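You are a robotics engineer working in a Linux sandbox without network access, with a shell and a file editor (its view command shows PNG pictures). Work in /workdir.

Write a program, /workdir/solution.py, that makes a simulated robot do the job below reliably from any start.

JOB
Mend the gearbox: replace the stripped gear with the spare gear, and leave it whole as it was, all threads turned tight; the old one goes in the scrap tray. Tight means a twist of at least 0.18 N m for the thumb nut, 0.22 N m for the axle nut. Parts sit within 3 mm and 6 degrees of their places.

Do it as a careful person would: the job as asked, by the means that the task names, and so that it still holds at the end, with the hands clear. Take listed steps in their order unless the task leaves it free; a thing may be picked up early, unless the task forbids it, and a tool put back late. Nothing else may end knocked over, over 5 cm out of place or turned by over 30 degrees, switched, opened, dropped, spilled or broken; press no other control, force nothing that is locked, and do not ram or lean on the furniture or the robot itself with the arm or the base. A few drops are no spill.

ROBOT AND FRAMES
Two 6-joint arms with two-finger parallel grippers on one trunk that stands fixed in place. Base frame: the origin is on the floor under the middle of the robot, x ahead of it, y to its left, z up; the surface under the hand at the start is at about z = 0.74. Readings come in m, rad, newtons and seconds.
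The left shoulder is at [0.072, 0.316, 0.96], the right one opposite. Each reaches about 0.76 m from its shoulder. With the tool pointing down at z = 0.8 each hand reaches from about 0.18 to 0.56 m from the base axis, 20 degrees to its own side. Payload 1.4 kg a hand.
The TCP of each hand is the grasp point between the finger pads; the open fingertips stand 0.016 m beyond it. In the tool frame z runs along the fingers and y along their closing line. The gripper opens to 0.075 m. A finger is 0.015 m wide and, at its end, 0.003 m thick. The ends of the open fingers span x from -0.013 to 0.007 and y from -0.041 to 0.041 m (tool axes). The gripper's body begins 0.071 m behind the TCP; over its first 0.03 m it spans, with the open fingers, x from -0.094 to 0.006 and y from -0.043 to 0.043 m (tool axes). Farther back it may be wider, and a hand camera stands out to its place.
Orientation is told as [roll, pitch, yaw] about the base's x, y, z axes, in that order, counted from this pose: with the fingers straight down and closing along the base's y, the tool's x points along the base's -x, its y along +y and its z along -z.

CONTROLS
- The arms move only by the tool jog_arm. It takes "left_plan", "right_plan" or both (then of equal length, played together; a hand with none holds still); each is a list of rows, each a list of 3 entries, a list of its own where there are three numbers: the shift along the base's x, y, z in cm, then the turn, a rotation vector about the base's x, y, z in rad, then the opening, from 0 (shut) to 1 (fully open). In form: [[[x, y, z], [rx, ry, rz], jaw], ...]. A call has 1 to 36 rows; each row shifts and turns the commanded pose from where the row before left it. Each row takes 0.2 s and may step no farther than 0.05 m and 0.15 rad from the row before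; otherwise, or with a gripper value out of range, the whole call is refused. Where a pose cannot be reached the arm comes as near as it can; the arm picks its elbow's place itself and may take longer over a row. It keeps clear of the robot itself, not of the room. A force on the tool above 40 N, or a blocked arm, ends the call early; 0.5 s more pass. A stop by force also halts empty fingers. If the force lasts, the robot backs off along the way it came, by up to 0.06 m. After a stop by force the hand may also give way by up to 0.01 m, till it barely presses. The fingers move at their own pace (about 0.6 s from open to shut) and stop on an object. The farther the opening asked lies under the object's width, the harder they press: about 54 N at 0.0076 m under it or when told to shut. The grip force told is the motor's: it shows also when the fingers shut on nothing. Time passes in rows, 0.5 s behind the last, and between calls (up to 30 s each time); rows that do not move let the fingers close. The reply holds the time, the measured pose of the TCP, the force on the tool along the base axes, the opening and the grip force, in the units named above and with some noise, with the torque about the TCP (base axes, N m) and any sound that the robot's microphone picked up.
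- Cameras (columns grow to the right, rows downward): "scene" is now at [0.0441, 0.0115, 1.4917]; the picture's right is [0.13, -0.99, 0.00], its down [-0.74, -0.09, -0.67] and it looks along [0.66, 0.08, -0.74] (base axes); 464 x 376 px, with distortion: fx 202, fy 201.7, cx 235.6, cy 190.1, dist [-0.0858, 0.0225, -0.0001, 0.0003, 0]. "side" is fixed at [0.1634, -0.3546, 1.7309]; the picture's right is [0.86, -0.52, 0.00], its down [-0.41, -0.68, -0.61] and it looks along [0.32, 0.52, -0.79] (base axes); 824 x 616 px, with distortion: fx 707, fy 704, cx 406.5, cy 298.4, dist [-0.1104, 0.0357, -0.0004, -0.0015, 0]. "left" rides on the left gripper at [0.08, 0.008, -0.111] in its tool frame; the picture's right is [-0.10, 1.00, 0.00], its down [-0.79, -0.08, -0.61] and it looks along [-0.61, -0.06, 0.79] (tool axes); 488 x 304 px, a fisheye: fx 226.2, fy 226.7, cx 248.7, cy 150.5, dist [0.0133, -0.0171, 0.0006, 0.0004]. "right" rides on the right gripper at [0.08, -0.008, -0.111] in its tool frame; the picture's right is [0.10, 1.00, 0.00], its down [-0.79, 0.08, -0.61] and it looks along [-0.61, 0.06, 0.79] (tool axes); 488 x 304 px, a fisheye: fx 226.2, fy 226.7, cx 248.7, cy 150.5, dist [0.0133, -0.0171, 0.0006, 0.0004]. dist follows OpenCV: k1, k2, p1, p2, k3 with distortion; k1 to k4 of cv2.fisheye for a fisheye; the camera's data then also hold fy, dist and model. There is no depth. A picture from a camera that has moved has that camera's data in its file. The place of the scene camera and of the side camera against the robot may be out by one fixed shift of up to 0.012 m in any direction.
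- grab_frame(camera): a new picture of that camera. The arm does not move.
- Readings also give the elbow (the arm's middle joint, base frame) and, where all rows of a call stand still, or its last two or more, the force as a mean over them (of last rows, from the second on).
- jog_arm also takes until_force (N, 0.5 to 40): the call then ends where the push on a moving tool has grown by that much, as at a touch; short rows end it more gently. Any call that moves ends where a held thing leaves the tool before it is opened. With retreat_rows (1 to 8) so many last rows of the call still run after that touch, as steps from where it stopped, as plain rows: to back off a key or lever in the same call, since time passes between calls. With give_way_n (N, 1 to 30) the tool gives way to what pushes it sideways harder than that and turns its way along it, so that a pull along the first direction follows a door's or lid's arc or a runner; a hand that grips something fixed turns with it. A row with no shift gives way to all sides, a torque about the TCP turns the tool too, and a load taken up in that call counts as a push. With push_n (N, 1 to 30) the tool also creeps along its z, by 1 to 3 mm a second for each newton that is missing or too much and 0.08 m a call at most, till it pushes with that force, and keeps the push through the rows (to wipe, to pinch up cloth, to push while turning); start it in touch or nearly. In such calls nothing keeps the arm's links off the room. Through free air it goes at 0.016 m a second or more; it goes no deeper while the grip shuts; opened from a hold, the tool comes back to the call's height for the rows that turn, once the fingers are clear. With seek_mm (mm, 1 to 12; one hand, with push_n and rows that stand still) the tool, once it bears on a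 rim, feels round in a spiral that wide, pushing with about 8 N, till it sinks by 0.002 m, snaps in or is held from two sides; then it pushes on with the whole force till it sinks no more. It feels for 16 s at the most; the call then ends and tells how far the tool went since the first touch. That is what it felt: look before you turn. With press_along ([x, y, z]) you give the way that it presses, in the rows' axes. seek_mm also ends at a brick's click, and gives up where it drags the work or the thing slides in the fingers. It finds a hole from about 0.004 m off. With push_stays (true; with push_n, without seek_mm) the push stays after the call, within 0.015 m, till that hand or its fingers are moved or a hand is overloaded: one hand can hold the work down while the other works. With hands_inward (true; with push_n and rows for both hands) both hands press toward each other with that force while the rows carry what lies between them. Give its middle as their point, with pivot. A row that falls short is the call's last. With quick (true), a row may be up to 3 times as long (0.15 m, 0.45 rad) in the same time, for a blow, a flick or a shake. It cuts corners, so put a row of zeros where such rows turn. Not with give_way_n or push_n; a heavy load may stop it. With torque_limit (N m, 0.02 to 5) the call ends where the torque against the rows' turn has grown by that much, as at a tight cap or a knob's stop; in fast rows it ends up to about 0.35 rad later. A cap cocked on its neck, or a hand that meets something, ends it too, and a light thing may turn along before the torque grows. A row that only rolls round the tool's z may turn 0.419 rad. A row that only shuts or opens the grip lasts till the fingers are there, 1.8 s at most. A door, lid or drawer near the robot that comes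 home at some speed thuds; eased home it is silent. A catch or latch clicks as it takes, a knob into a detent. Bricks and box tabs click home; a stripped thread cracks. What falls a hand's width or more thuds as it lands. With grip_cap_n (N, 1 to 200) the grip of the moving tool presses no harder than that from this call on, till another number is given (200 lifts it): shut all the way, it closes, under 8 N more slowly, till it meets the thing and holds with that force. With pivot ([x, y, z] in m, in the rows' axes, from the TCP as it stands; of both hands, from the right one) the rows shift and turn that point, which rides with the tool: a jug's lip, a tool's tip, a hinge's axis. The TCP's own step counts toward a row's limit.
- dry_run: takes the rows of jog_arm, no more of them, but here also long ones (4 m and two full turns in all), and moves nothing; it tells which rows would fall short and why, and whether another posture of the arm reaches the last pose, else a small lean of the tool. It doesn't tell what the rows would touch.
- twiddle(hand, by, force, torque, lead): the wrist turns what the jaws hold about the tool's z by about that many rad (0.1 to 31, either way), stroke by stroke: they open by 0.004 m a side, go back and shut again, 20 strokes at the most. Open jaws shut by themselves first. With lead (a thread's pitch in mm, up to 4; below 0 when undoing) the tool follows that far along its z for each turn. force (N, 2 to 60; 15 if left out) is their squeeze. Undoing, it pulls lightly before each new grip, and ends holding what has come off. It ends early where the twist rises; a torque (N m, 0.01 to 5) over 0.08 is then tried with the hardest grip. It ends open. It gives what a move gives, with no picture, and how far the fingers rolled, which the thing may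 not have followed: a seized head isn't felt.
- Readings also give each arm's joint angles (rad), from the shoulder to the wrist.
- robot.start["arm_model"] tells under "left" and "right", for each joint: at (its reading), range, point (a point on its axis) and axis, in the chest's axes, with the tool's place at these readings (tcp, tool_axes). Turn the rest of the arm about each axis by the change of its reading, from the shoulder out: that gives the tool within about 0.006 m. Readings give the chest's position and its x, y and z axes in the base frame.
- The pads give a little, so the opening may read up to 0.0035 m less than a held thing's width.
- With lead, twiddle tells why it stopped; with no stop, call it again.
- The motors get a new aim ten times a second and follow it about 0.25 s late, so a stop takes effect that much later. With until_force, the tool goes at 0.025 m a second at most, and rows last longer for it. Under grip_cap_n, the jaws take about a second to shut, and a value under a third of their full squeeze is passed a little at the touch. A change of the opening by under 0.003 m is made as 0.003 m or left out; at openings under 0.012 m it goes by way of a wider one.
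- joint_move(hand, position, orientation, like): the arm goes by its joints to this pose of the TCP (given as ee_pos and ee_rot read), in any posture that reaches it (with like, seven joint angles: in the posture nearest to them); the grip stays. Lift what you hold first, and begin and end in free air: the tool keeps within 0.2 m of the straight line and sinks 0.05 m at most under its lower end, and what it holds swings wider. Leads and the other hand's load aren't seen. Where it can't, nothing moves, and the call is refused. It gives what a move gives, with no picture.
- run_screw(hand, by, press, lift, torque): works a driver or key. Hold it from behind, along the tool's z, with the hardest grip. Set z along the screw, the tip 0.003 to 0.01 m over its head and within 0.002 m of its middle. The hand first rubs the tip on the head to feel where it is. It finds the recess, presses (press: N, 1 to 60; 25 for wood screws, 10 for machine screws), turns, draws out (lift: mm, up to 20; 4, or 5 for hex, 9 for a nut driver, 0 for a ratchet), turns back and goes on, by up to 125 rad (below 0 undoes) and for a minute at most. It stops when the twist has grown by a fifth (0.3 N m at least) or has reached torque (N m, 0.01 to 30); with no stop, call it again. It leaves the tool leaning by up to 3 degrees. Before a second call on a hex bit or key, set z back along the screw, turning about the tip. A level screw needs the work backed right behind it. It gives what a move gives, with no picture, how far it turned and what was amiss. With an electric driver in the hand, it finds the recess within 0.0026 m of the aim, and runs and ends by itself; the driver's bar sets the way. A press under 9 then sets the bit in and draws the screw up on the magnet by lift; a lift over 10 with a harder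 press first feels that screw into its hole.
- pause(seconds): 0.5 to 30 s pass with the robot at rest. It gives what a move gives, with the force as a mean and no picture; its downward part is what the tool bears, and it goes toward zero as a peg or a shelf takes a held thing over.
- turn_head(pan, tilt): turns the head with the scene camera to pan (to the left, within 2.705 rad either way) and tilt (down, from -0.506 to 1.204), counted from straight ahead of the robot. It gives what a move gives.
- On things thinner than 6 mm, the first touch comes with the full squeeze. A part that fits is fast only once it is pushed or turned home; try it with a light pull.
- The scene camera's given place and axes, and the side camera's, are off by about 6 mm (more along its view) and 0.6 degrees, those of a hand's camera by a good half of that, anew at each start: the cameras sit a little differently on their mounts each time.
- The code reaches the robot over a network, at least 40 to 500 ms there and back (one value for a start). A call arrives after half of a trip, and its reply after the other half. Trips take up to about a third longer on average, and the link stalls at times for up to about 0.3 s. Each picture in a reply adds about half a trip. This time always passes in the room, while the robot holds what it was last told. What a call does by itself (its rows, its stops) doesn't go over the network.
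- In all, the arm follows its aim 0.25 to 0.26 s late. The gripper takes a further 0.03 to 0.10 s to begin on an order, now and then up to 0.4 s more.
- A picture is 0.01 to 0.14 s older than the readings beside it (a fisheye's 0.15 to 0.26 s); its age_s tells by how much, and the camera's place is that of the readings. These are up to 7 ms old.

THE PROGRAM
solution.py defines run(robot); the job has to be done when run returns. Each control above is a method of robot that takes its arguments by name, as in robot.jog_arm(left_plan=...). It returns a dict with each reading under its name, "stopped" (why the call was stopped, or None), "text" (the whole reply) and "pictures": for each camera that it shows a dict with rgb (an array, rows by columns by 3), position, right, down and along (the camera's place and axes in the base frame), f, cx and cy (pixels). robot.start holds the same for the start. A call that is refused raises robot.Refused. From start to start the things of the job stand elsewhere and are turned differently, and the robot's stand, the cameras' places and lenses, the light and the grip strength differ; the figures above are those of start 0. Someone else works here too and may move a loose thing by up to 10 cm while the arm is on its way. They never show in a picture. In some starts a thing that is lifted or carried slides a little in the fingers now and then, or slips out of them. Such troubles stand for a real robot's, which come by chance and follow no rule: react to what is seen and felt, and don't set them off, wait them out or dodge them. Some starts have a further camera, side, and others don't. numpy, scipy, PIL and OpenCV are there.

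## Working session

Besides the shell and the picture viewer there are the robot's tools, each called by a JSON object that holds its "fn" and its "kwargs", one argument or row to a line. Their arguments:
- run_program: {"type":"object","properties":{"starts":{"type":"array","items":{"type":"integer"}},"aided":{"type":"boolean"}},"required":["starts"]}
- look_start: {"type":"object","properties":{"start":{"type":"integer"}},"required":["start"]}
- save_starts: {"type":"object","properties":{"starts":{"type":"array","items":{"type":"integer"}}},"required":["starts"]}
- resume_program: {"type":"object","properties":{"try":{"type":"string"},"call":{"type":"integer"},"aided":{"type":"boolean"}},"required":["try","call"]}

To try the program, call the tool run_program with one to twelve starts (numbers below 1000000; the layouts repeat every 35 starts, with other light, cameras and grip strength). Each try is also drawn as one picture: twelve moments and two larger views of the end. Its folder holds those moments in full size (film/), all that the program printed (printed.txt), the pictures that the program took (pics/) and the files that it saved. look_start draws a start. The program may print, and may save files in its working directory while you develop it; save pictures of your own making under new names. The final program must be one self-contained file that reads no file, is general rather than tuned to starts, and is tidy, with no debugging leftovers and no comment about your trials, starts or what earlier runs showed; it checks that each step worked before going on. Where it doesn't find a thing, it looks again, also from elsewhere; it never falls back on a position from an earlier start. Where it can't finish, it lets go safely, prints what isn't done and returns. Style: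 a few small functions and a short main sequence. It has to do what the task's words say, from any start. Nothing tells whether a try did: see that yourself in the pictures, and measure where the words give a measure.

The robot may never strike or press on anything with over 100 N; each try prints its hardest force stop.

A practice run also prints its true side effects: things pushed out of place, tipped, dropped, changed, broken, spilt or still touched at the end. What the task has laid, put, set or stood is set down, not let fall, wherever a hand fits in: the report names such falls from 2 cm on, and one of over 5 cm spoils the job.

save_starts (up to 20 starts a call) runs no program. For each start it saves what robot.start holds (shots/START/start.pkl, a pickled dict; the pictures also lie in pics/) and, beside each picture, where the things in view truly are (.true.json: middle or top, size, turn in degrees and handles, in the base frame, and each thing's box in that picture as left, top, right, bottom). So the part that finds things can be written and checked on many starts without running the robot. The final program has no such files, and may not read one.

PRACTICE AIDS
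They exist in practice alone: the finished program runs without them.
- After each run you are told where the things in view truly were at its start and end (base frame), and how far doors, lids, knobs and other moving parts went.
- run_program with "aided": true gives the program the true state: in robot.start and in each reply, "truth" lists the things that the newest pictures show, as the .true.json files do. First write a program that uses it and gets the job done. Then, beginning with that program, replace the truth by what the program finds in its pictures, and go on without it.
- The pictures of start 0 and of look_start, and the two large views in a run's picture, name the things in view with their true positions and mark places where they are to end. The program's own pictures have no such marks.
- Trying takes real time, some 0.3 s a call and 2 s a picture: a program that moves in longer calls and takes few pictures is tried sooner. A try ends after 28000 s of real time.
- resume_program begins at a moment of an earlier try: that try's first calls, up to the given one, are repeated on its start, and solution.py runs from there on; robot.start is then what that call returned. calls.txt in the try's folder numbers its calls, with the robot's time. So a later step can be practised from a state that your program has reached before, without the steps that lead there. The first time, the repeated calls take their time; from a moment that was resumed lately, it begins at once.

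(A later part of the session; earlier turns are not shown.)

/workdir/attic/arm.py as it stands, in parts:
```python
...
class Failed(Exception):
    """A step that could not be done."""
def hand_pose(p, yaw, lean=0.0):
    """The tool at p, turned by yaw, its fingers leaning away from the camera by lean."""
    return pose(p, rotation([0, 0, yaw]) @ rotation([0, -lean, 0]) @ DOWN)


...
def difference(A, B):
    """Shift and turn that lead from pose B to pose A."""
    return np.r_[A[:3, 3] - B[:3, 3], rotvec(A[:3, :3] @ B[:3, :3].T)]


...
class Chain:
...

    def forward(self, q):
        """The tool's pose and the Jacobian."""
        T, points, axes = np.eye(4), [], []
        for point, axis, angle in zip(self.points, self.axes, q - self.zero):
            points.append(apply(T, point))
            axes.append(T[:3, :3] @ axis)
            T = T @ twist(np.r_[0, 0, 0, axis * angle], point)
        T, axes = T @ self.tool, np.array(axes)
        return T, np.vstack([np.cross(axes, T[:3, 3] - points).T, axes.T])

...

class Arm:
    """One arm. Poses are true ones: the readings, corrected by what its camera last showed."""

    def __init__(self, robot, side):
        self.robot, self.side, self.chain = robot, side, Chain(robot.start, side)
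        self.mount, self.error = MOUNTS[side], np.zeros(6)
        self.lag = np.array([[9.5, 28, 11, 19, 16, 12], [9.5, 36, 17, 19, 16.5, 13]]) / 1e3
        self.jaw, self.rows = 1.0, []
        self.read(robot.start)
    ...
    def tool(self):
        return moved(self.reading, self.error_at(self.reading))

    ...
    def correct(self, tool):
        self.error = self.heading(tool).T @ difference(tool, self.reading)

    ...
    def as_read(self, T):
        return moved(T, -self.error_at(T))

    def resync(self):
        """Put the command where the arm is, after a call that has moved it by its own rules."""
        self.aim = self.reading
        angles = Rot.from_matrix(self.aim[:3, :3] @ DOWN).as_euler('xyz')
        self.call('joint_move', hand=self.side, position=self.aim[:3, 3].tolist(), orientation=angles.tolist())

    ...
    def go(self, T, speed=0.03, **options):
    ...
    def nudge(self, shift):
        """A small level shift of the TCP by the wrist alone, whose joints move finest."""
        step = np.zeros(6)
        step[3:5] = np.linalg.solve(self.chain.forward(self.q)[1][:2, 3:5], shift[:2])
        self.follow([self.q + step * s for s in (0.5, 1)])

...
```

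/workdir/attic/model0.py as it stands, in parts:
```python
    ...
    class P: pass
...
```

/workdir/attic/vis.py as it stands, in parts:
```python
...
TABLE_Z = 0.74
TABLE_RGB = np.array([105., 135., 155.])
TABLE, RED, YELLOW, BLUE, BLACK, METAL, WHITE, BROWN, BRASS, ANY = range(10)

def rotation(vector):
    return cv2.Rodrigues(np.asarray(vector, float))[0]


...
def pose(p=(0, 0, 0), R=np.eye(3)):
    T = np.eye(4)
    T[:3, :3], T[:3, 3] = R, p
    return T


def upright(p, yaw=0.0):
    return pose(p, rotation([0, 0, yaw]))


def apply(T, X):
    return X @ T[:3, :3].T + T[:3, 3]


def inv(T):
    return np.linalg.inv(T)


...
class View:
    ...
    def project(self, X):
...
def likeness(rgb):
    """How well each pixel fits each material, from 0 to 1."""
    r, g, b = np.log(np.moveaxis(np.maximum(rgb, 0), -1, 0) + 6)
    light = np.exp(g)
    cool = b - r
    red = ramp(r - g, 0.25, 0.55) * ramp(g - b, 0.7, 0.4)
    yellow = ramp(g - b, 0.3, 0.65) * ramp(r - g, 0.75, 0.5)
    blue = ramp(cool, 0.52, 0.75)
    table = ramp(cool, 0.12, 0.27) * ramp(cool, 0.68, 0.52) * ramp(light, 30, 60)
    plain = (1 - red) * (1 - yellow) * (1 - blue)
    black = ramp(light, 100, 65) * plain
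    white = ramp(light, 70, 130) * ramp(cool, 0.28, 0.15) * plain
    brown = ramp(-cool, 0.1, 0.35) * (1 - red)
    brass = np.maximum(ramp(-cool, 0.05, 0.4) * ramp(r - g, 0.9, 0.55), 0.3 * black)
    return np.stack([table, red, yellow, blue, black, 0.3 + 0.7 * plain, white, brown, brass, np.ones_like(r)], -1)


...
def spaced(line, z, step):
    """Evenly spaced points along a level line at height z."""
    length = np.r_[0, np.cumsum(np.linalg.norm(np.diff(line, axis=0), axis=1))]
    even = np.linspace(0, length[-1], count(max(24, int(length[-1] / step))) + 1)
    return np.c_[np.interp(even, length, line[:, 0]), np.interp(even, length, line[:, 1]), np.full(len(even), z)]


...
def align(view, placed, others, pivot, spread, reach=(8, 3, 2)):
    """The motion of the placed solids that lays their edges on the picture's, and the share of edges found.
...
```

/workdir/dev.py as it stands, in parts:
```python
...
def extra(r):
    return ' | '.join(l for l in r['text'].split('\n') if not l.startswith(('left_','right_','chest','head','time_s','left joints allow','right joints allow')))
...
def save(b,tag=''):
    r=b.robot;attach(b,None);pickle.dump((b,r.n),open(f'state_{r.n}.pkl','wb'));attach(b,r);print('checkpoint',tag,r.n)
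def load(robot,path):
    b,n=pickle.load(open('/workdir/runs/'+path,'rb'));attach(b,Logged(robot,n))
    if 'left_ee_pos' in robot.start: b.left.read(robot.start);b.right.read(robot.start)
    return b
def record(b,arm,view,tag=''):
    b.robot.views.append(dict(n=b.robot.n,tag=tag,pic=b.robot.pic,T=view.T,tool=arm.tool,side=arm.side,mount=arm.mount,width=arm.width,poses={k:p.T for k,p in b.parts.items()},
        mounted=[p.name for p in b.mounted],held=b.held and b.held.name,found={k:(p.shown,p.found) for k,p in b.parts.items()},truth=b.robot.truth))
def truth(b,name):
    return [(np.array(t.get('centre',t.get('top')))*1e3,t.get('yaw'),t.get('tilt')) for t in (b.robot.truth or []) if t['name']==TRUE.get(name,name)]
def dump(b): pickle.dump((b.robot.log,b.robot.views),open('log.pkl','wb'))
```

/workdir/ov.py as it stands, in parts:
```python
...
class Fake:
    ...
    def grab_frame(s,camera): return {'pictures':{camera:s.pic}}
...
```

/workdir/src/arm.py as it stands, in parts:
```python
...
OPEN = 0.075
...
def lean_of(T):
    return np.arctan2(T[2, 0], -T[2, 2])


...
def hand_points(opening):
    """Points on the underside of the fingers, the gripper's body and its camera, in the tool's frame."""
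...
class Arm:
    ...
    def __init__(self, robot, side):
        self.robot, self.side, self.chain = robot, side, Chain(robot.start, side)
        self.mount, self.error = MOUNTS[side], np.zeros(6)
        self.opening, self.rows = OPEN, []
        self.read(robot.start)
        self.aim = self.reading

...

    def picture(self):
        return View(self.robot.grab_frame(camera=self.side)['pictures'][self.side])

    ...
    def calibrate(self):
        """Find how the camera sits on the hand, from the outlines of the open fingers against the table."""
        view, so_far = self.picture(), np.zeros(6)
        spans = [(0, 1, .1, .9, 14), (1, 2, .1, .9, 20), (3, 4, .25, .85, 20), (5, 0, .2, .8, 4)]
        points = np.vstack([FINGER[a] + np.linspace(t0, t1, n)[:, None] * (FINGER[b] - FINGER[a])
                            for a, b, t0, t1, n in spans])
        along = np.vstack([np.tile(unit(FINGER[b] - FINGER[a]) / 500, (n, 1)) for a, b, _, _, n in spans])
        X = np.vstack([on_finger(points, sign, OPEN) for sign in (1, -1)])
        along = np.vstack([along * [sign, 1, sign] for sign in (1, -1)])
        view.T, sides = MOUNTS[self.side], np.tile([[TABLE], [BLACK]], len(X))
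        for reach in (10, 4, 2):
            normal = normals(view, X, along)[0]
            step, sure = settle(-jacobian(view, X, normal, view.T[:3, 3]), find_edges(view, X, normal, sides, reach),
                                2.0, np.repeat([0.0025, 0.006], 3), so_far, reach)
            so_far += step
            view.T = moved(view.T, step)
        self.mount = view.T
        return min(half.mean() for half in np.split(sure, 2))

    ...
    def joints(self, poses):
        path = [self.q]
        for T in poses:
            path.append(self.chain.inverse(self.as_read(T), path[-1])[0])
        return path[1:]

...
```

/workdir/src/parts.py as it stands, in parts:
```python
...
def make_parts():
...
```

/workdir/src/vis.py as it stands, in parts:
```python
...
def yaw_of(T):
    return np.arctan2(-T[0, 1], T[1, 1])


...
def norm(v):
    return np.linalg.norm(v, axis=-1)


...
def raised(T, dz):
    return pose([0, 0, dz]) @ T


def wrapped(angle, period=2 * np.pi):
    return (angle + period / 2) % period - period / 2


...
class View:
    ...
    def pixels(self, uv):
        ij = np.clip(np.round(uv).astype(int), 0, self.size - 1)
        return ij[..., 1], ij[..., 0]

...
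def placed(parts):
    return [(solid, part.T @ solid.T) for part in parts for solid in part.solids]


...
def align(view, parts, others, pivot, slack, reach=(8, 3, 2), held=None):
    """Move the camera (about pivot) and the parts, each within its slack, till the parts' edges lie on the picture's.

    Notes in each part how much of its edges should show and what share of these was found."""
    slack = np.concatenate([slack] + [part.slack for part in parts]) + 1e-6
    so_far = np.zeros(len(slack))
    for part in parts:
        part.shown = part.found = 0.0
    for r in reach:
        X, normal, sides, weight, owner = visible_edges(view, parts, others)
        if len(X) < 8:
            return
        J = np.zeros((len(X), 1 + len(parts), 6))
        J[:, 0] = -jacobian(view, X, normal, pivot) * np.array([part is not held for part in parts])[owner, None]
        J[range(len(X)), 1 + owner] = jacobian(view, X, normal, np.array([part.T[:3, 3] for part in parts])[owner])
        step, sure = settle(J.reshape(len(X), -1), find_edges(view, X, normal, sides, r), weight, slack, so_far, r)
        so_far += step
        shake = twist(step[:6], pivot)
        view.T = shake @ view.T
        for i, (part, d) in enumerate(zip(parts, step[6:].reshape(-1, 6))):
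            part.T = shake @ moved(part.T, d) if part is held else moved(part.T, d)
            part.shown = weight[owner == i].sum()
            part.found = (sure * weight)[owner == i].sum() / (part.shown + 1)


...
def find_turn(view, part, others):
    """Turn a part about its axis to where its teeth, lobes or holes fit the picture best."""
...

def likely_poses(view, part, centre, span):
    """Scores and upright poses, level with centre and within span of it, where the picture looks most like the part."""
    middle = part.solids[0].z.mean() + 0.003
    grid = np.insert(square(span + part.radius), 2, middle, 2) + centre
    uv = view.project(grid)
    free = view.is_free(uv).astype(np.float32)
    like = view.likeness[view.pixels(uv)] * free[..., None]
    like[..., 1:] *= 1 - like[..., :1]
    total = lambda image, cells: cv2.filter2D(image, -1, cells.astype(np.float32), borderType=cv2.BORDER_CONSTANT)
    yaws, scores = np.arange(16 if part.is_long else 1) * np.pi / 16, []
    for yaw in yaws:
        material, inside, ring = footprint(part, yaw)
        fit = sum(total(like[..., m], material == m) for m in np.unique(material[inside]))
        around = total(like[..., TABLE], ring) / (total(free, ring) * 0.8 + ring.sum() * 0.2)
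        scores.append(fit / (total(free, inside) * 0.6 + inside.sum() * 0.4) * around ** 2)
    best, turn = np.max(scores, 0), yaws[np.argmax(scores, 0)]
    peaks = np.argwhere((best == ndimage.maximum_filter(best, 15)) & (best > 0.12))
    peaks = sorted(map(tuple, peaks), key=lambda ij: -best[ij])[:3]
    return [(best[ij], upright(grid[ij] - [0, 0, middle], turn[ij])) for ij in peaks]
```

```bash
cd /workdir; python - <<'E'
s=open('src/vis.py').read()
s=s.replace("TABLE, RED, YELLOW, BLUE, BLACK, METAL, WHITE, BROWN, BRASS, ANY = range(10)","TABLE, RED, YELLOW, BLUE, BLACK, METAL, WHITE, BROWN, BRASS, LIGHT, ANY = range(11)")
s=s.replace("    return np.stack([table, red, yellow, blue, black, 0.3 + 0.7 * plain, white, brown, brass, np.ones_like(r)], -1)","    metal, anything = 0.3 + 0.7 * plain, np.ones_like(r)\n    return np.stack([table, red, yellow, blue, black, metal, white, brown, brass, 1 - black, anything], -1)")
open('src/vis.py','w').write(s)
s=open('src/arm.py').read()
s=s.replace("np.tile([[TABLE], [BLACK]], len(X))","np.tile([[LIGHT], [BLACK]], len(X))").replace("from the outlines of the open fingers against the table.","from the outlines of the open fingers; how well they showed.")
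s=s.replace("np.repeat([0.0025, 0.006], 3)","np.repeat([0.0025, 0.005], 3)")
a=s.index("    def forward(self, q)");b=s.index("class Arm:")
s=s[:a]+'''    def forward(self, q, point=np.zeros(3)):
        """The tool's pose, and the Jacobian of a point in the tool."""
        T, points, axes = np.eye(4), [], []
        for on_axis, axis, angle in zip(self.points, self.axes, q - self.zero):
            points.append(apply(T, on_axis))
            axes.append(T[:3, :3] @ axis)
            R = rotation(axis * angle)
            T = T @ pose(on_axis - R @ on_axis, R)
        T, axes = T @ self.tool, np.array(axes)
        return T, np.vstack([np.cross(axes, apply(T, point) - points).T, axes.T])

    def inverse(self, T, q, point=np.zeros(3), margin=0.03):
        """Joint angles near q that put a point in the tool where T has it, with the tool turned as nearly so as can be."""
        weight = np.array([1, 1, 1, .03, .03, .03])
        low, high = self.limits[:, 0] + margin, self.limits[:, 1] - margin
        low[2] = 0.3 + margin
        q = np.clip(q, low, high)
        for _ in range(40):
            here, J = self.forward(q, point)
            error, J = difference(T @ pose(point), here @ pose(point)) * weight, J * weight[:, None]
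            step = np.linalg.solve(J.T @ J + 1e-6 * np.eye(6), J.T @ error)
            J[:, ((q <= low) & (step < 0)) | ((q >= high) & (step > 0))] = 0
            step = np.linalg.solve(J.T @ J + 1e-6 * np.eye(6), J.T @ error)
            if np.abs(step).max() < 1e-5:
                break
            q = np.clip(q + step * min(1, 0.3 / np.abs(step).max()), low, high)
        return q

    def bearing(self, p):
        x, y = p[:2] - self.points[0, :2]
        return np.arctan2(y, x)


'''+s[b:]
s=s.replace('''    def picture(self):''','''    def shortfall(self, T, margin=0.1):
        """By what angle the tool would miss T, with a margin kept in every joint."""
        T, bearing = self.as_read(T), self.chain.bearing(T[:3, 3])
        guess = np.array([-bearing, 0.7, 1.4, 1.0, 1.57, wrapped(yaw_of(T) - bearing)])
        return norm(difference(T, self.chain.forward(self.chain.inverse(T, guess, margin=margin))[0]))

    def picture(self):''')
s=s.replace("path.append(self.chain.inverse(self.as_read(T), path[-1])[0])","path.append(self.chain.inverse(self.as_read(T), path[-1], self.point))")
s=s.replace("self.opening, self.rows = OPEN, []","self.opening, self.rows, self.point = OPEN, [], np.zeros(3)")
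s=s.replace("step[3:5] = np.linalg.solve(self.chain.forward(self.q)[1][:2, 3:5], shift[:2])","step[3:5] = np.linalg.solve(self.chain.forward(self.q, self.point)[1][:2, 3:5], shift[:2])")
s=s.replace("A small level shift of the TCP by","A small level shift of the working point by")
open('src/arm.py','w').write(s)
E
cat > src/bench.py <<'E'
from arm import *


# ---------------------------------------------------------------- the bench: what stands where, and getting about

ON_SEAT = np.array([0, 0, 0, 0, 0, 0.1])
ON_TABLE = np.array([0.005, 0.005, 0, 0, 0, 0.1])
IN_HAND = np.array([0.002, 0.002, 0.002, 0.03, 0.03, 0.05])
TRACKED, LOST = np.repeat([0.003, 0.015], 3), np.repeat([0.01, 0.06], 3)
NEAR, WIDE = (8, 3, 2), (22, 10, 4, 2)
PAD = np.array([0.002, 0, 0.008])
CELL, MAP_CORNER, MAP_SIZE = 0.002, np.array([0.0, -0.7]), (500, 750)
SEEN = 0.4


class Slipped(Failed):
    """The part is not in the fingers."""


def grasp_pose(part, p, yaw, lean=0.0):
    return hand_pose(p + [0, 0, part.grip_z - PAD[2]], yaw, lean) @ pose(-PAD)


def underside(part):
    return np.vstack([apply(solid.T, spaced(solid.outline * scale, solid.z[0], 0.008))
                      for solid in part.solids[:2] for scale in (1, 0.7, 0.4, 0.1)])


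def height_map(parts, margin):
    """How high things reach within margin of each cell of the table."""
    heights = np.full(MAP_SIZE, TABLE_Z, np.float32)
    for solid, T in sorted(placed(parts), key=lambda item: item[0].z[1] + item[1][2, 3]):
        top = apply(T, np.insert(solid.outline, 2, solid.z[1], 1))
        cv2.fillPoly(heights, [np.round((top[:, 1::-1] - MAP_CORNER[::-1]) / CELL).astype(np.int32)], top[:, 2].max())
    return cv2.dilate(heights, cv2.getStructuringElement(cv2.MORPH_ELLIPSE, (2 * int(margin / CELL) + 1,) * 2))


def heights_under(heights, X):
    i, j = np.clip(np.round((X[:, :2] - MAP_CORNER) / CELL).astype(int), 0, np.array(MAP_SIZE) - 1).T
    return heights[i, j]


def clears(heights, X, gap):
    """Whether the points stay gap above all that stands on the table."""
    under = heights_under(heights, X)
    return np.all((under < TABLE_Z + 0.001) | (X[:, 2] > under + gap))


class Bench:
    """What is known of the things on the table, and the arms' ways of looking and moving among them."""

    def __init__(self, robot):
        self.robot, self.parts = robot, make_parts()
        self.left, self.right = Arm(robot, 'left'), Arm(robot, 'right')
        self.frame, self.mounted = self.parts['frame'], []
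        self.held = self.in_hand = None

    def standing(self, *without):
        return [part for part in self.parts.values() if part.T is not None and part not in (self.held, *without)]

    def seat(self, part):
        return self.frame.T @ part.seat

    def hand_yaw(self, part):
        """The left hand's yaw for gripping the part on its seat."""
        bearing = self.left.chain.bearing(self.seat(part)[:3, 3])
        return bearing + np.clip(wrapped(yaw_of(self.frame.T) + part.hand_yaw - bearing), -1.85, 1.75)

    def fit(self, view, arm, part=None, slack=TRACKED, reach=NEAR):
        """Correct the arm's pose, the held part's and that of one more part from a picture of that arm's."""
        fitted = list(self.mounted) if arm is self.left else []
        for p in fitted:
            p.slack = ON_SEAT * (0 < p.period < np.pi)
        if part not in (None, self.held, *fitted):
            part.slack = ON_TABLE
            fitted.append(part)
        if self.held:
            self.held.T, self.held.slack = arm.tool @ self.in_hand, IN_HAND
            fitted.append(self.held)
        view.T = arm.tool @ arm.mount
        align(view, fitted, self.standing(*fitted), arm.tool[:3, 3], slack, reach, self.held)
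        arm.correct(view.T @ inv(arm.mount))
        if self.held:
            self.in_hand = inv(arm.tool) @ self.held.T

    def gearbox_found(self):
        shown = sum(part.shown for part in self.mounted)
        return sum(part.found * part.shown for part in self.mounted) / shown if shown > 60 else None

    def look(self, arm, part=None):
        """Take a picture and fit what is known to it, more widely if the gearbox is not where it was thought."""
        view, error, known = arm.view(), arm.error, {p: p.T for p in self.standing()}
        for slack, reach in ((TRACKED, NEAR), (LOST, WIDE)) if arm is self.left else ((LOST, NEAR),):
            self.fit(view, arm, part, slack, reach)
            if arm is self.right or (self.gearbox_found() or 1) > SEEN:
                break
            arm.error = error
            for p, T in known.items():
                p.T = T
        return view

    def check_grip(self, arm):
        if self.held and arm.width < self.held.width - 0.008:
            part, self.held, arm.point = self.held, None, np.zeros(3)
            raise Slipped(f'the {part.name} left the fingers')

    def move(self, arm, *poses, **options):
        """Go through poses in free air; fail if something is in the way or the held part is gone."""
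        stopped = None if arm.go(*poses, **options) else arm.stopped
        if stopped:
            arm.resync()
        self.check_grip(arm)
        if stopped:
            raise Failed(f'the {arm.side} arm was stopped: {stopped}')

    def travel(self, arm, goal):
        """Go to a pose over all that is in the way, and no higher than that needs."""
        heights, points = height_map(self.standing(), 0.012), hand_points(max(arm.width, arm.opening))
        if self.held:
            points = np.vstack([points, apply(self.in_hand, underside(self.held))])
        a, b = (np.r_[T[:3, 3], yaw_of(T), lean_of(T)] for T in (arm.tool, goal))
        for end in (a, b):
            end[3] = arm.chain.bearing(end) + wrapped(end[3] - arm.chain.bearing(end))
        way = np.linspace(a, b, 2 + int(max(norm(b[:2] - a[:2]) / 0.01, norm(b[3:] - a[3:]) / 0.08)))
        X = [apply(hand_pose(w[:3], *w[3:]), points) for w in way]
        need = np.maximum(way[:, 2] + 0.015 + [(heights_under(heights, x) - x[:, 2]).max() for x in X], min(a[2], b[2]))
        need[0], need[-1] = max(need[0], a[2]), max(need[-1], b[2])
        need = ndimage.maximum_filter1d(need, 3)
        way[:, 2] = np.minimum(np.maximum.accumulate(need), np.maximum.accumulate(need[::-1])[::-1])
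        self.move(arm, *[hand_pose(w[:3], *w[3:]) for w in way], goal)
        arm.resync()
        self.check_grip(arm)

    def rest(self, arm):
        self.travel(arm, hand_pose([0.3, arm.chain.points[0, 1], 0.95], 0))

    def trim(self, arm, goal, tolerance):
        """Nudge the working point level with the table till it is over where goal has it."""
        for _ in range(2):
            off = apply(goal, arm.point) - apply(arm.tool, arm.point)
            if abs(off[2]) > 0.002 or norm(off[:2]) > 0.004:
                self.move(arm, goal, speed=0.006)
            elif norm(off[:2]) > tolerance:
                arm.nudge(off)

    def hold(self, arm, part):
        """Note that the shut fingers have the part, which they have centred."""
        if abs(arm.width - part.width) > 0.005:
            arm.grip(part.opening)
            raise Slipped(f'the fingers missed the {part.name}')
        self.mounted = [p for p in self.mounted if p is not part]
        self.held, self.in_hand = part, inv(arm.tool) @ part.T
        self.in_hand[1, 3] -= apply(self.in_hand, np.array([0, 0, part.grip_z - PAD[2]]))[1]
        arm.point = self.in_hand[:3, 3].copy()

    def let_go(self, arm, rise=0.025):
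        """Open the fingers with no strain left in the arm, and draw them up."""
        arm.resync()
        arm.grip(self.held.opening)
        self.held, arm.point = None, np.zeros(3)
        self.move(arm, raised(arm.tool, rise), speed=0.01)
E
cat > src/job.py <<'E'
from bench import *


# ---------------------------------------------------------------- finding the things

LEANS = np.radians([0, 30, 45, 55])


def place_gearbox(bench, T):
    for part in bench.mounted:
        part.T = T @ inv(bench.frame.T) @ part.T if part is not bench.frame else part.T
    bench.frame.T = T


def gearbox_poses(bench, view):
    """Where the gearbox may stand: under something like its axle nut, turned so that its bridge lies on red."""
    nut, bridge = bench.parts['axle nut'], bench.parts['bridge']
    level = np.array([0, 0, nut.seat[2, 3]])
    end = apply(bridge.seat, np.array([[x, y, 0.01] for x in (-0.015, 0.015) for y in np.linspace(-0.09, -0.03, 7)]))
    for _, T in likely_poses(view, nut, np.array([0.5, view.T[1, 3], TABLE_Z]) + level, 0.25, backdrop=ANY):
        poses = [upright(T[:3, 3] - level, yaw) for yaw in np.radians(np.arange(0, 360, 3))]
        red = [view.likeness[view.pixels(view.project(apply(G, end)))][:, RED].mean() for G in poses]
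        yield poses[np.argmax(ndimage.gaussian_filter1d(red, 2, mode='wrap'))]


def find_gearbox(bench):
    arm, whole = bench.left, [part for part in bench.parts.values() if part.name not in ('spare gear', 'tray')]
    for y in (0.26, 0.1, 0.34):
        bench.travel(arm, hand_pose([0.41, y, 0.99], 0, 0.35))
        view = arm.view()
        for T in list(gearbox_poses(bench, view)):
            bench.mounted, arm.error = whole, np.zeros(6)
            for part in whole:
                part.T = T @ part.seat
            bench.fit(view, arm, None, LOST, WIDE)
            if (bench.gearbox_found() or 0) > SEEN:
                return
        bench.mounted, arm.error = [], np.zeros(6)
        for part in whole:
            part.T = None
    raise Failed('the gearbox was not found')


def square_up(bench):
    """Look at the gearbox from several places, and set its pose so that the hand's way between them agrees."""
    arm, seen, read = bench.left, [], []
    for offset in ([-0.04, -0.05, 0.2], [-0.04, 0.05, 0.2], [-0.04, -0.05, 0.2], [-0.04, -0.16, 0.2]):
        bench.travel(arm, hand_pose(bench.frame.T[:3, 3] + offset, 0, 0.15))
        view = arm.view()
        bench.fit(view, arm, None, LOST, WIDE)
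        for part in bench.mounted:
            if not part.is_long:
                find_turn(view, part, bench.standing(part))
        bench.fit(view, arm)
        if (bench.gearbox_found() or 0) > SEEN:
            seen.append(apply(inv(bench.frame.T), arm.tool[:3, 3])[:2] @ [1, 1j])
            read.append(arm.reading[:2, 3] @ [1, 1j])
        if len(seen) > 1:
            yaw = np.angle(np.vdot(np.array(seen) - np.mean(seen), np.array(read) - np.mean(read)))
            origin = np.mean(read) - np.mean(seen) * np.exp(1j * yaw)
            change = upright([origin.real, origin.imag, TABLE_Z], yaw) @ inv(bench.frame.T)
            arm.correct(change @ arm.tool)
            for part in bench.mounted:
                part.T = change @ part.T
    if len(seen) < 3:
        raise Failed('the gearbox could not be measured')


def wake(bench, arm):
    """Raise the open hand and learn how its camera sits."""
    arm.resync()
    bench.move(arm, raised(arm.tool, 0.97 - arm.tool[2, 3]))
    sign = np.sign(arm.chain.points[0, 1])
    for y, yaw in ((0.2, -0.9), (0.12, -1.4), (0.3, -0.3)):
        bench.move(arm, hand_pose([0.28, y * sign, 0.97], yaw * sign))
        if arm.calibrate() > SEEN:
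            return
    raise Failed(f'the {arm.side} camera does not show the fingers')


def views_of_table(bench):
    """Pictures of the table from the head and, from more and more places, from the left hand."""
    scene = lambda: View(bench.robot.grab_frame(camera='scene')['pictures']['scene'])
    yield scene()
    if not bench.held:
        for x, y, yaw in ((-0.02, 0, 0), (-0.12, -0.15, -0.5), (-0.15, 0.05, 0.8), (-0.2, -0.1, 0), (0, -0.2, 0.8)):
            bench.travel(bench.left, hand_pose(bench.frame.T[:3, 3] + [x, y, 0.22], yaw, 0.15))
            yield bench.look(bench.left)
            yield scene()
    for pan in (0.4, -0.4, 0.0):
        bench.robot.turn_head(pan=pan, tilt=1.0)
        yield scene()


def whereabouts(bench, part):
    """Poses that a loose part may have: the last one known, then what ever more pictures suggest."""
    if part.T is not None:
        yield part.T
    part.T = None
    for view in views_of_table(bench):
        for score, T in likely_poses(view, part, np.array([0.5, 0.1, TABLE_Z]), 0.45):
            if score > 0.35 and all(norm(T[:2, 3] - p.T[:2, 3]) > 0.02 for p in bench.standing(part)):
                yield T
                part.T = None
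    raise Failed(f'the {part.name} was not found')


def sight(bench, arm, part):
    """Whether a picture from where the hand is shows the loose part, where it was thought to be or near there."""
    view, guess = bench.look(arm), part.T
    error = arm.error
    nearby = [T for _, T in likely_poses(view, part, guess[:3, 3], 0.12)
              if all(norm(T[:2, 3] - p.T[:2, 3]) > 0.02 for p in bench.standing(part))]
    for part.T in [guess] + nearby:
        arm.error = error
        bench.fit(view, arm, part, TRACKED if arm is bench.left else LOST)
        find_turn(view, part, bench.standing(part))
        bench.fit(view, arm, part, TRACKED if arm is bench.left else LOST)
        if part.found > SEEN and part.shown > 15:
            return True
    arm.error, part.T = error, guess
    return False


# ---------------------------------------------------------------- taking from the table and setting down

def has_room(bench, arm, part, tool, heights):
    """Whether the open hand fits at this pose, short of the table's unknown far side and left end."""
    X = apply(tool, hand_points(part.opening))
    bounds = np.maximum(bench.frame.T[:2, 3] + [0.1, 0.24], tool[:2, 3] + 0.05)
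    return (clears(heights, X, 0.008) and np.all(X[:, :2] < bounds)
            and arm.shortfall(tool) < 0.01 and arm.shortfall(raised(tool, 0.04), 0.05) < 0.03)


def grasp_yaw(bench, arm, lean, part, T, heights, either_way=False):
    """The handiest yaw for gripping a part that stands at T in the way it has to be held on its seat, if there is one."""
    bearing, period = arm.chain.bearing(T[:3, 3]), min(part.period or 0.25, np.pi * (2 - either_way))
    first = wrapped(yaw_of(T) + bench.hand_yaw(part) - yaw_of(bench.seat(part)) - bearing, period)
    for off in sorted(first + period * np.arange(-8, 9), key=abs):
        if abs(off) < 2 and has_room(bench, arm, part, grasp_pose(part, T[:3, 3], bearing + off, lean), heights):
            return bearing + off


def choose_grasp(bench, part, arm, lean):
    """Arm, yaw and lean for taking a part from the table, and whether that is the hold wished for."""
    heights = height_map(bench.standing(part), 0.006)
    others = [(a, slant, True) for a in (arm, other_arm(bench, arm)) for slant in LEANS]
    for a, slant, makeshift in [(arm, lean, False)] + others:
        yaw = grasp_yaw(bench, a, slant, part, part.T, heights, makeshift)
        if yaw is not None:
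            return a, yaw, slant, not makeshift


def other_arm(bench, arm):
    return bench.right if arm is bench.left else bench.left


def make_way(bench, arm):
    """Have the other arm out of this one's way."""
    other = other_arm(bench, arm)
    if norm(other.tool[:2, 3] - [0.3, other.chain.points[0, 1]]) > 0.03:
        bench.rest(other)


def locate(bench, part, arm, lean=0.0):
    """Find a loose part and stand a hand over it; return how that hand is to take it."""
    for part.T in whereabouts(bench, part):
        for _ in range(3):
            grasp, guess = choose_grasp(bench, part, arm, lean), part.T
            if grasp is None:
                break
            hand, yaw, slant, _ = grasp
            make_way(bench, hand)
            hand.opening = part.opening
            bench.travel(hand, raised(grasp_pose(part, guess[:3, 3], yaw, slant), 0.035))
            if not sight(bench, hand, part):
                break
            grasp = choose_grasp(bench, part, arm, lean)
            if grasp and grasp[0] is hand and grasp[2] == slant and abs(grasp[1] - yaw) < 0.15 \
                    and norm(part.T[:2, 3] - guess[:2, 3]) < 0.01:
                return grasp


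def take(bench, arm, part, goal):
    """From just above, grip a part that stands free or on its seat."""
    bench.move(arm, goal, speed=0.006)
    bench.trim(arm, goal, 0.0015)
    arm.grip(0, grip_cap_n=40)
    bench.hold(arm, part)


def fetch(bench, part, arm, lean=0.0):
    """Take a part from the table with this arm and lean, by way of another spot if it can't be had so where it is."""
    for _ in range(3):
        hand, yaw, slant, as_wished = locate(bench, part, arm, lean)
        take(bench, hand, part, grasp_pose(part, part.T[:3, 3], yaw, slant))
        bench.move(hand, raised(hand.tool, 0.025), speed=0.01)
        if as_wished:
            return
        park(bench, hand, arm, lean)
    raise Failed(f'the {part.name} could not be gripped as needed')


def free_spot(bench, arm, next_arm, next_lean):
    """The nearest pose on the table in which the held part can be left, and taken again with that arm and lean."""
    part, lean = bench.held, lean_of(inv(bench.in_hand))
    wide, close = (height_map(bench.standing(), margin) for margin in (0.028, 0.014))
    here, end = apply(arm.tool, arm.point), bench.frame.T[1, 3] + 0.16
    spots = [np.array([x, y, TABLE_Z]) for x in np.arange(0.28, 0.5, 0.02) for y in np.arange(-0.1, end, 0.02)]
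    foot, turn = underside(part), yaw_of(inv(bench.in_hand))
    for p in sorted(spots, key=lambda p: norm(p - here)):
        for off in (0, 0.5, -0.5, 1, -1, 1.5, -1.5):
            T = upright(p, arm.chain.bearing(p) + off - turn)
            X = apply(T, foot)
            if (X[:, 0].min() > 0.245 and clears(wide, X, 1)
                    and has_room(bench, arm, part, T @ inv(bench.in_hand), close)
                    and grasp_yaw(bench, next_arm, next_lean, part, T, close) is not None):
                return T
    raise Failed(f'there is no free spot for the {part.name}')


def set_down(bench, arm, T):
    """From just above, lower the held part to the pose T and leave it there."""
    part = bench.held
    for depth in (0.004, 0.009, 0.014):
        goal = raised(T, -depth) @ inv(bench.in_hand)
        bench.move(arm, goal, speed=0.006)
        if arm.tool[2, 3] > goal[2, 3] + 0.002:
            break
    stands = arm.tool @ bench.in_hand
    if stands[2, 3] > T[2, 3] + 0.008:
        bench.move(arm, raised(arm.tool, 0.03), speed=0.01)
        raise Failed(f'something is in the way of the {part.name}')
    part.T = upright([*stands[:2, 3], T[2, 3]], yaw_of(stands))
    bench.let_go(arm)


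def park(bench, arm, next_arm, next_lean=0.0):
    T = free_spot(bench, arm, next_arm, next_lean)
    bench.travel(arm, raised(T, 0.022) @ inv(bench.in_hand))
    bench.look(arm)
    set_down(bench, arm, T)


# ---------------------------------------------------------------- off and on the gearbox

def lift_off(bench):
    """Draw the held part up till it is clear of what it sat on."""
    arm, part = bench.left, bench.held
    top = bench.frame.T[2, 3] + part.clear + 0.006
    bench.move(arm, raised(arm.tool, top - apply(arm.tool, arm.point)[2]), speed=0.008)
    if apply(arm.tool, arm.point)[2] < top - 0.005:
        bench.move(arm, raised(arm.tool, 0.008), speed=0.008)
    if apply(arm.tool, arm.point)[2] < top - 0.005:
        raise Failed(f'the {part.name} does not come off')


def take_off(bench, part):
    arm = bench.left
    arm.opening, goal = part.opening, grasp_pose(part, bench.seat(part)[:3, 3], bench.hand_yaw(part))
    bench.travel(arm, raised(goal, 0.025))
    bench.look(arm)
    take(bench, arm, part, goal)
    lift_off(bench)


TRIES = [(0, 0, 0), (0, 0, 0), (0, 0, 1), (0, 0, -1), (1, 0, 0), (-1, 0, 0), (0, 1, 0), (0, -1, 0),
         (1, 1, 2), (-1, -1, -2), (1, -1, 1), (-1, 1, -1), (2, 0, 0), (-2, 0, 0), (0, 2, 0), (0, -2, 0)]


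def lower_onto(bench, seat, depth):
    """Lower the held part down its pin till it is within depth of seat; where it catches, lift, look and aim anew."""
    arm, part = bench.left, bench.held
    height = lambda: (arm.tool @ bench.in_hand)[2, 3] - seat[2, 3]
    level = bench.frame.T[2, 3] + part.clear - seat[2, 3] + 0.004
    bench.travel(arm, raised(seat, level + 0.012) @ inv(bench.in_hand))
    bench.look(arm)
    for x, y, turn in TRIES:
        offset = upright([0.0009 * x, 0.0009 * y, 0], 0.0009 * turn / part.radius)
        aim = lambda h: raised(seat @ offset, h) @ inv(bench.in_hand)
        bench.move(arm, aim(level), speed=0.005)
        bench.look(arm)
        arm.point = bench.in_hand[:3, 3].copy()
        bench.trim(arm, aim(height()), 0.0006)
        while True:
            target = max(height() - 0.014, -0.004)
            bench.move(arm, aim(target), speed=0.004)
            if height() < depth:
                return
            if height() > target + 0.004:
                break
        level = height() + 0.003
        bench.move(arm, aim(level + 0.003), speed=0.005)
    raise Failed(f'the {part.name} does not go on')
E
python - <<'E'
s=open('/workdir/src/vis.py').read()
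s=s.replace("def likely_poses(view, part, centre, span):","def likely_poses(view, part, centre, span, backdrop=TABLE):")
s=s.replace("    like[..., 1:] *= 1 - like[..., :1]","    like[..., 1:ANY] *= 1 - like[..., :1]")
s=s.replace("around = total(like[..., TABLE], ring)","around = total(like[..., backdrop], ring)")
s=s.replace("    slack = np.concatenate([slack] + [part.slack for part in parts]) + 1e-6","    if not parts:\n        return\n    slack = np.concatenate([slack] + [part.slack for part in parts]) + 1e-6")
open('/workdir/src/vis.py','w').write(s)
E
cat >> dev.py <<'E'
def trace(b):
    """print and record every fit and every move"""
    import bench,arm as A
    def short(b,arm):
        s=''
        if b.held:
            T=arm.tool@b.in_hand;d=A.difference(T,b.seat(b.held))*1e3
            s=' off %s'%d if A.norm(d[:2])<15 else ' at %s'%(T[:3,3]*1e3)
        else: s=' tcp %s yaw %.0f'%((arm.tool[:3,3]-(b.frame.T[:3,3] if b.frame.T is not None else 0))*1e3,np.degrees(A.yaw_of(arm.tool)))
        return s
    if getattr(bench.Bench,'traced',0): return
    bench.Bench.traced=1
    fit0,move0,nudge0,grip0=bench.Bench.fit,bench.Bench.move,A.Arm.nudge,A.Arm.grip
    head=lambda:'%d t%.0f'%(b.robot.n,b.robot.last['time_s'] if b.robot.last else 0)
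    def fit(s,view,arm,part=None,*a,**k):
        fit0(s,view,arm,part,*a,**k)
        if s.robot.views and s.robot.views[-1]['n']==s.robot.n: s.robot.views.pop()
        record(s,arm,view,s.held.name if s.held else part.name if part else '')
        g=s.gearbox_found() if arm is s.left else None
        print(head(),' fit',arm.side[0],'err',arm.error*1e3,'box %s'%(g and round(g,2)),*['%s %d/%.2f'%(p.name,p.shown,p.found) for p in(part,s.held) if p],
              ('hand %s %s'%(s.in_hand[:3,3]*1e3,s.in_hand[:2,2]*1e3)+short(s,arm) if s.held else ''),(part.T[:2,3]*1e3,round(np.degrees(A.yaw_of(part.T)))) if part else '',truth(s,(part or s.held).name) if part or s.held else '')
    def move(s,arm,*p,**k):
        try: move0(s,arm,*p,**k)
        finally: print(head(),' move',arm.side[0],short(s,arm),'miss',(arm.tool[:3,3]-p[-1][:3,3])*1e3,'F',arm.force,'w %.1f'%(arm.width*1e3),extra(s.robot.last)[:150])
    def nudge(arm,sh): nudge0(arm,sh);print(head(),' nudge',sh[:2]*1e3,short(b,arm))
    def grip(arm,o,**k): grip0(arm,o,**k);print(head(),' grip %.0f w %.1f'%(o*1e3,arm.width*1e3),short(b,arm),extra(b.robot.last)[:150])
    bench.Bench.fit,bench.Bench.move,A.Arm.nudge,A.Arm.grip=fit,move,nudge,grip
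E
cat > solution.py <<'E'
import sys;sys.path.insert(0,'/workdir')
from dev import *
from job import *
R=np.radians
def run(robot):
    b=load(robot,'018_start0/state_885.pkl');arm=b.left;P=b.parts;lg=b.robot;g=b.held;trace(b)
    arm.point=b.in_hand[:3,3].copy();b.right.point=np.zeros(3)
    try:
        for name in('spare gear','output gear','bridge'):
            p=P[name];print('=====',name)
            if not b.held: fetch(b,p,arm)
            lower_onto(b,b.seat(p),.003)
            p.T=b.seat(p);b.let_go(arm,.03);b.mounted.append(p);b.look(arm);print(truth(b,name));save(b,name)
        fetch(b,P['near thumb nut'],arm);save(b)
    finally:
        dump(b)
E
```

```text
(no output)
```

{"fn": "resume_program", "kwargs": {
  "try": "018_start0",
  "call": 885,
  "aided": true
}}

```text
start 0: the program ran to its end; ended at 2254 s after 86 calls; force stops 0; side effects: drive nut0 is still touched; picture: runs/020_start0/film.png
truly, at the start (base frame, m): spare gear middle [0.614, 0.213, 0.754], turned -5.0 degrees; output gear middle [0.507, 0.35, 0.827], turned -90.0 degrees; drive wheel middle [0.507, 0.35, 0.854], turned -90.0 degrees; bearing bridge middle [0.507, 0.317, 0.809], turned -90.0 degrees; spacer middle [0.507, 0.35, 0.877], turned -90.0 degrees; thumb nut middle [0.507, 0.398, 0.821], turned -90.0 degrees; thumb nut middle [0.507, 0.237, 0.821], turned -90.0 degrees; axle nut middle [0.507, 0.35, 0.891], turned -90.0 degrees; stripped gear middle [0.507, 0.307, 0.786], turned -90.0 degrees; scrap tray top [0.54, -0.203, 0.744], turned -88.0 degrees; scrap tray middle [0.54, -0.203, 0.754], turned -88.0 degrees
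truly, at the end (base frame, m): spare gear middle [0.507, 0.307, 0.786], turned -90.0 degrees; output gear middle [0.507, 0.35, 0.827], turned 150.0 degrees; drive wheel middle [0.291, 0.357, 0.769], turned 179.0 degrees; bearing bridge middle [0.507, 0.317, 0.809], turned -90.0 degrees; spacer middle [0.399, 0.517, 0.744], turned -180.0 degrees; thumb nut middle [0.296, 0.152, 0.774], turned -66.0 degrees; thumb nut middle [0.376, 0.151, 0.747], turned 81.0 degrees; axle nut middle [0.345, 0.345, 0.749], turned 100.0 degrees; stripped gear middle [0.482, 0.01, 0.754], turned 2.0 degrees; scrap tray top [0.54, -0.203, 0.744], turned -88.0 degrees; scrap tray middle [0.54, -0.203, 0.754], turned -88.0 degrees
l  off [-1.  -1.5 78.4 -3.8  3.6  2. ] miss [-1.  -1.4  0.3] F [ 1.8 -1.  -1.5] w 41.9 
949 t2212  move l  off [-2.1 -0.3 58.5  3.1 15.7 -0.9] miss [-1.9 -0.3 -5.9] F [ 0.7  0.  -0.7] w 41.9 
950 t2214  move l  off [-1.1 -0.7 45.8  2.1  4.4 -2.3] miss [-1.1 -0.7  1.3] F [ 0.8 -0.6 -1.3] w 41.9 
951 t2217  move l  off [-1.9  2.2 29.7  1.8 11.7  4.5] miss [-1.7  2.2 -2.1] F [-0.7  0.   2.1] w 41.9 
952 t2219  move l  off [-1.5 -0.7 25.4 10.1  6.4 -5.6] miss [-1.4 -0.9  9.7] F [-0.2  0.1  9.5] w 41.9 
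953 t2221  move l  off [-2.4 -0.9 28.2 -8.9 10.2  2.8] miss [-2.3 -0.7 -3.2] F [-0.3  0.  -2.7] w 41.9 
954 t2223  move l  off [-1.3 -1.1 27.4 -5.1  6.5  0.7] miss [-1.2 -1.  -1. ] F [ 0.1  0.4 -0.8] w 41.9 
955 t2223  fit l err [  0.2  -2.6   0.9  26.1 -21.1 -33.4] box 0.55 bridge 125/0.79 hand [ 1.1 -0.  15.7] [-92.9  -1.3] off [-2.2 -1.8 29.9 88.7  7.9 -7.5]  [(array([505., 315., 839.]), -90.0, 5)]
956 t2224  nudge [2.2 1.8]  off [-2.1 -1.7 29.8 88.8  8.  -7.4]
957 t2226  nudge [2.1 1.7]  off [-2.1 -1.6 29.8 88.9  8.  -7.3]
958 t2229  move l  off [-1.4  0.6 15.7  4.2 10.   4.5] miss [-1.2  0.5 -0.1] F [-0.7 -1.   2.1] w 41.9 
959 t2231  move l  off [-0.7 -1.3  0.8 -4.6  7.9 -0.9] miss [-0.5 -1.2 -0.9] F [0.8 0.1 1.3] w 41.9 
961 t2233  grip 62 w 61.9  off [-0.8 -1.4  1.3 -3.6  8.  -0.2] 
962 t2236  move l  tcp [ -0.6 -33.5 109.9] yaw -90 miss [ 0.   0.  -1.2] F [-0.6  0.1 -1. ] w 61.9 
963 t2236  fit l err [  1.4  -1.3   1.3  20.2 -20.5 -27. ] box 0.67   
[(array([507., 317., 809.]), -90.0, 0)]
checkpoint bridge 963
964 t2241  move l  tcp [-210.9 -197.6   58.5] yaw -29 miss [0.4 0.4 3.5] F [ 2.6 -0.9  0.3] w 40.7 
966 t2242  fit l err [  3.4   1.1   1.5  22.5 -11.5 -21. ] box 0.6   
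966 t2242  fit l err [  4.8   1.1   0.6  25.4 -10.7 -17.2] box 0.6 near thumb nut 57/0.83  (array([295.9, 151.9]), 0) [(array([294., 153., 747.]), -67.0, 0), (array([376., 151., 747.]), 81.0, 0)]
966 t2242  fit l err [  5.8   0.9   0.4  26.7  -9.4 -13.6] box 0.6 near thumb nut 57/0.82  (array([296.5, 151.3]), 0) [(array([294., 153., 747.]), -67.0, 0), (array([376., 151., 747.]), 81.0, 0)]
967 t2246  move l  tcp [-211.6 -198.9   18.3] yaw -29 miss [-2.8  0.7 -1.7] F [0.1 0.2 1.1] w 40.7 
968 t2248  nudge [ 2.8 -0.7]  tcp [-210.5 -198.1   18.5] yaw -29
969 t2249  nudge [ 1.7 -1.5]  tcp [-210.3 -198.8   18.6] yaw -29
970 t2252  grip 0 w 25.8  tcp [-210.3 -199.1   18.6] yaw -29 
971 t2254  move l  at [298.7 150.6 766.6] miss [ 2.1 -0.4  1.6] F [-0.4 -0.3 -2.7] w 25.8 
checkpoint  971
```

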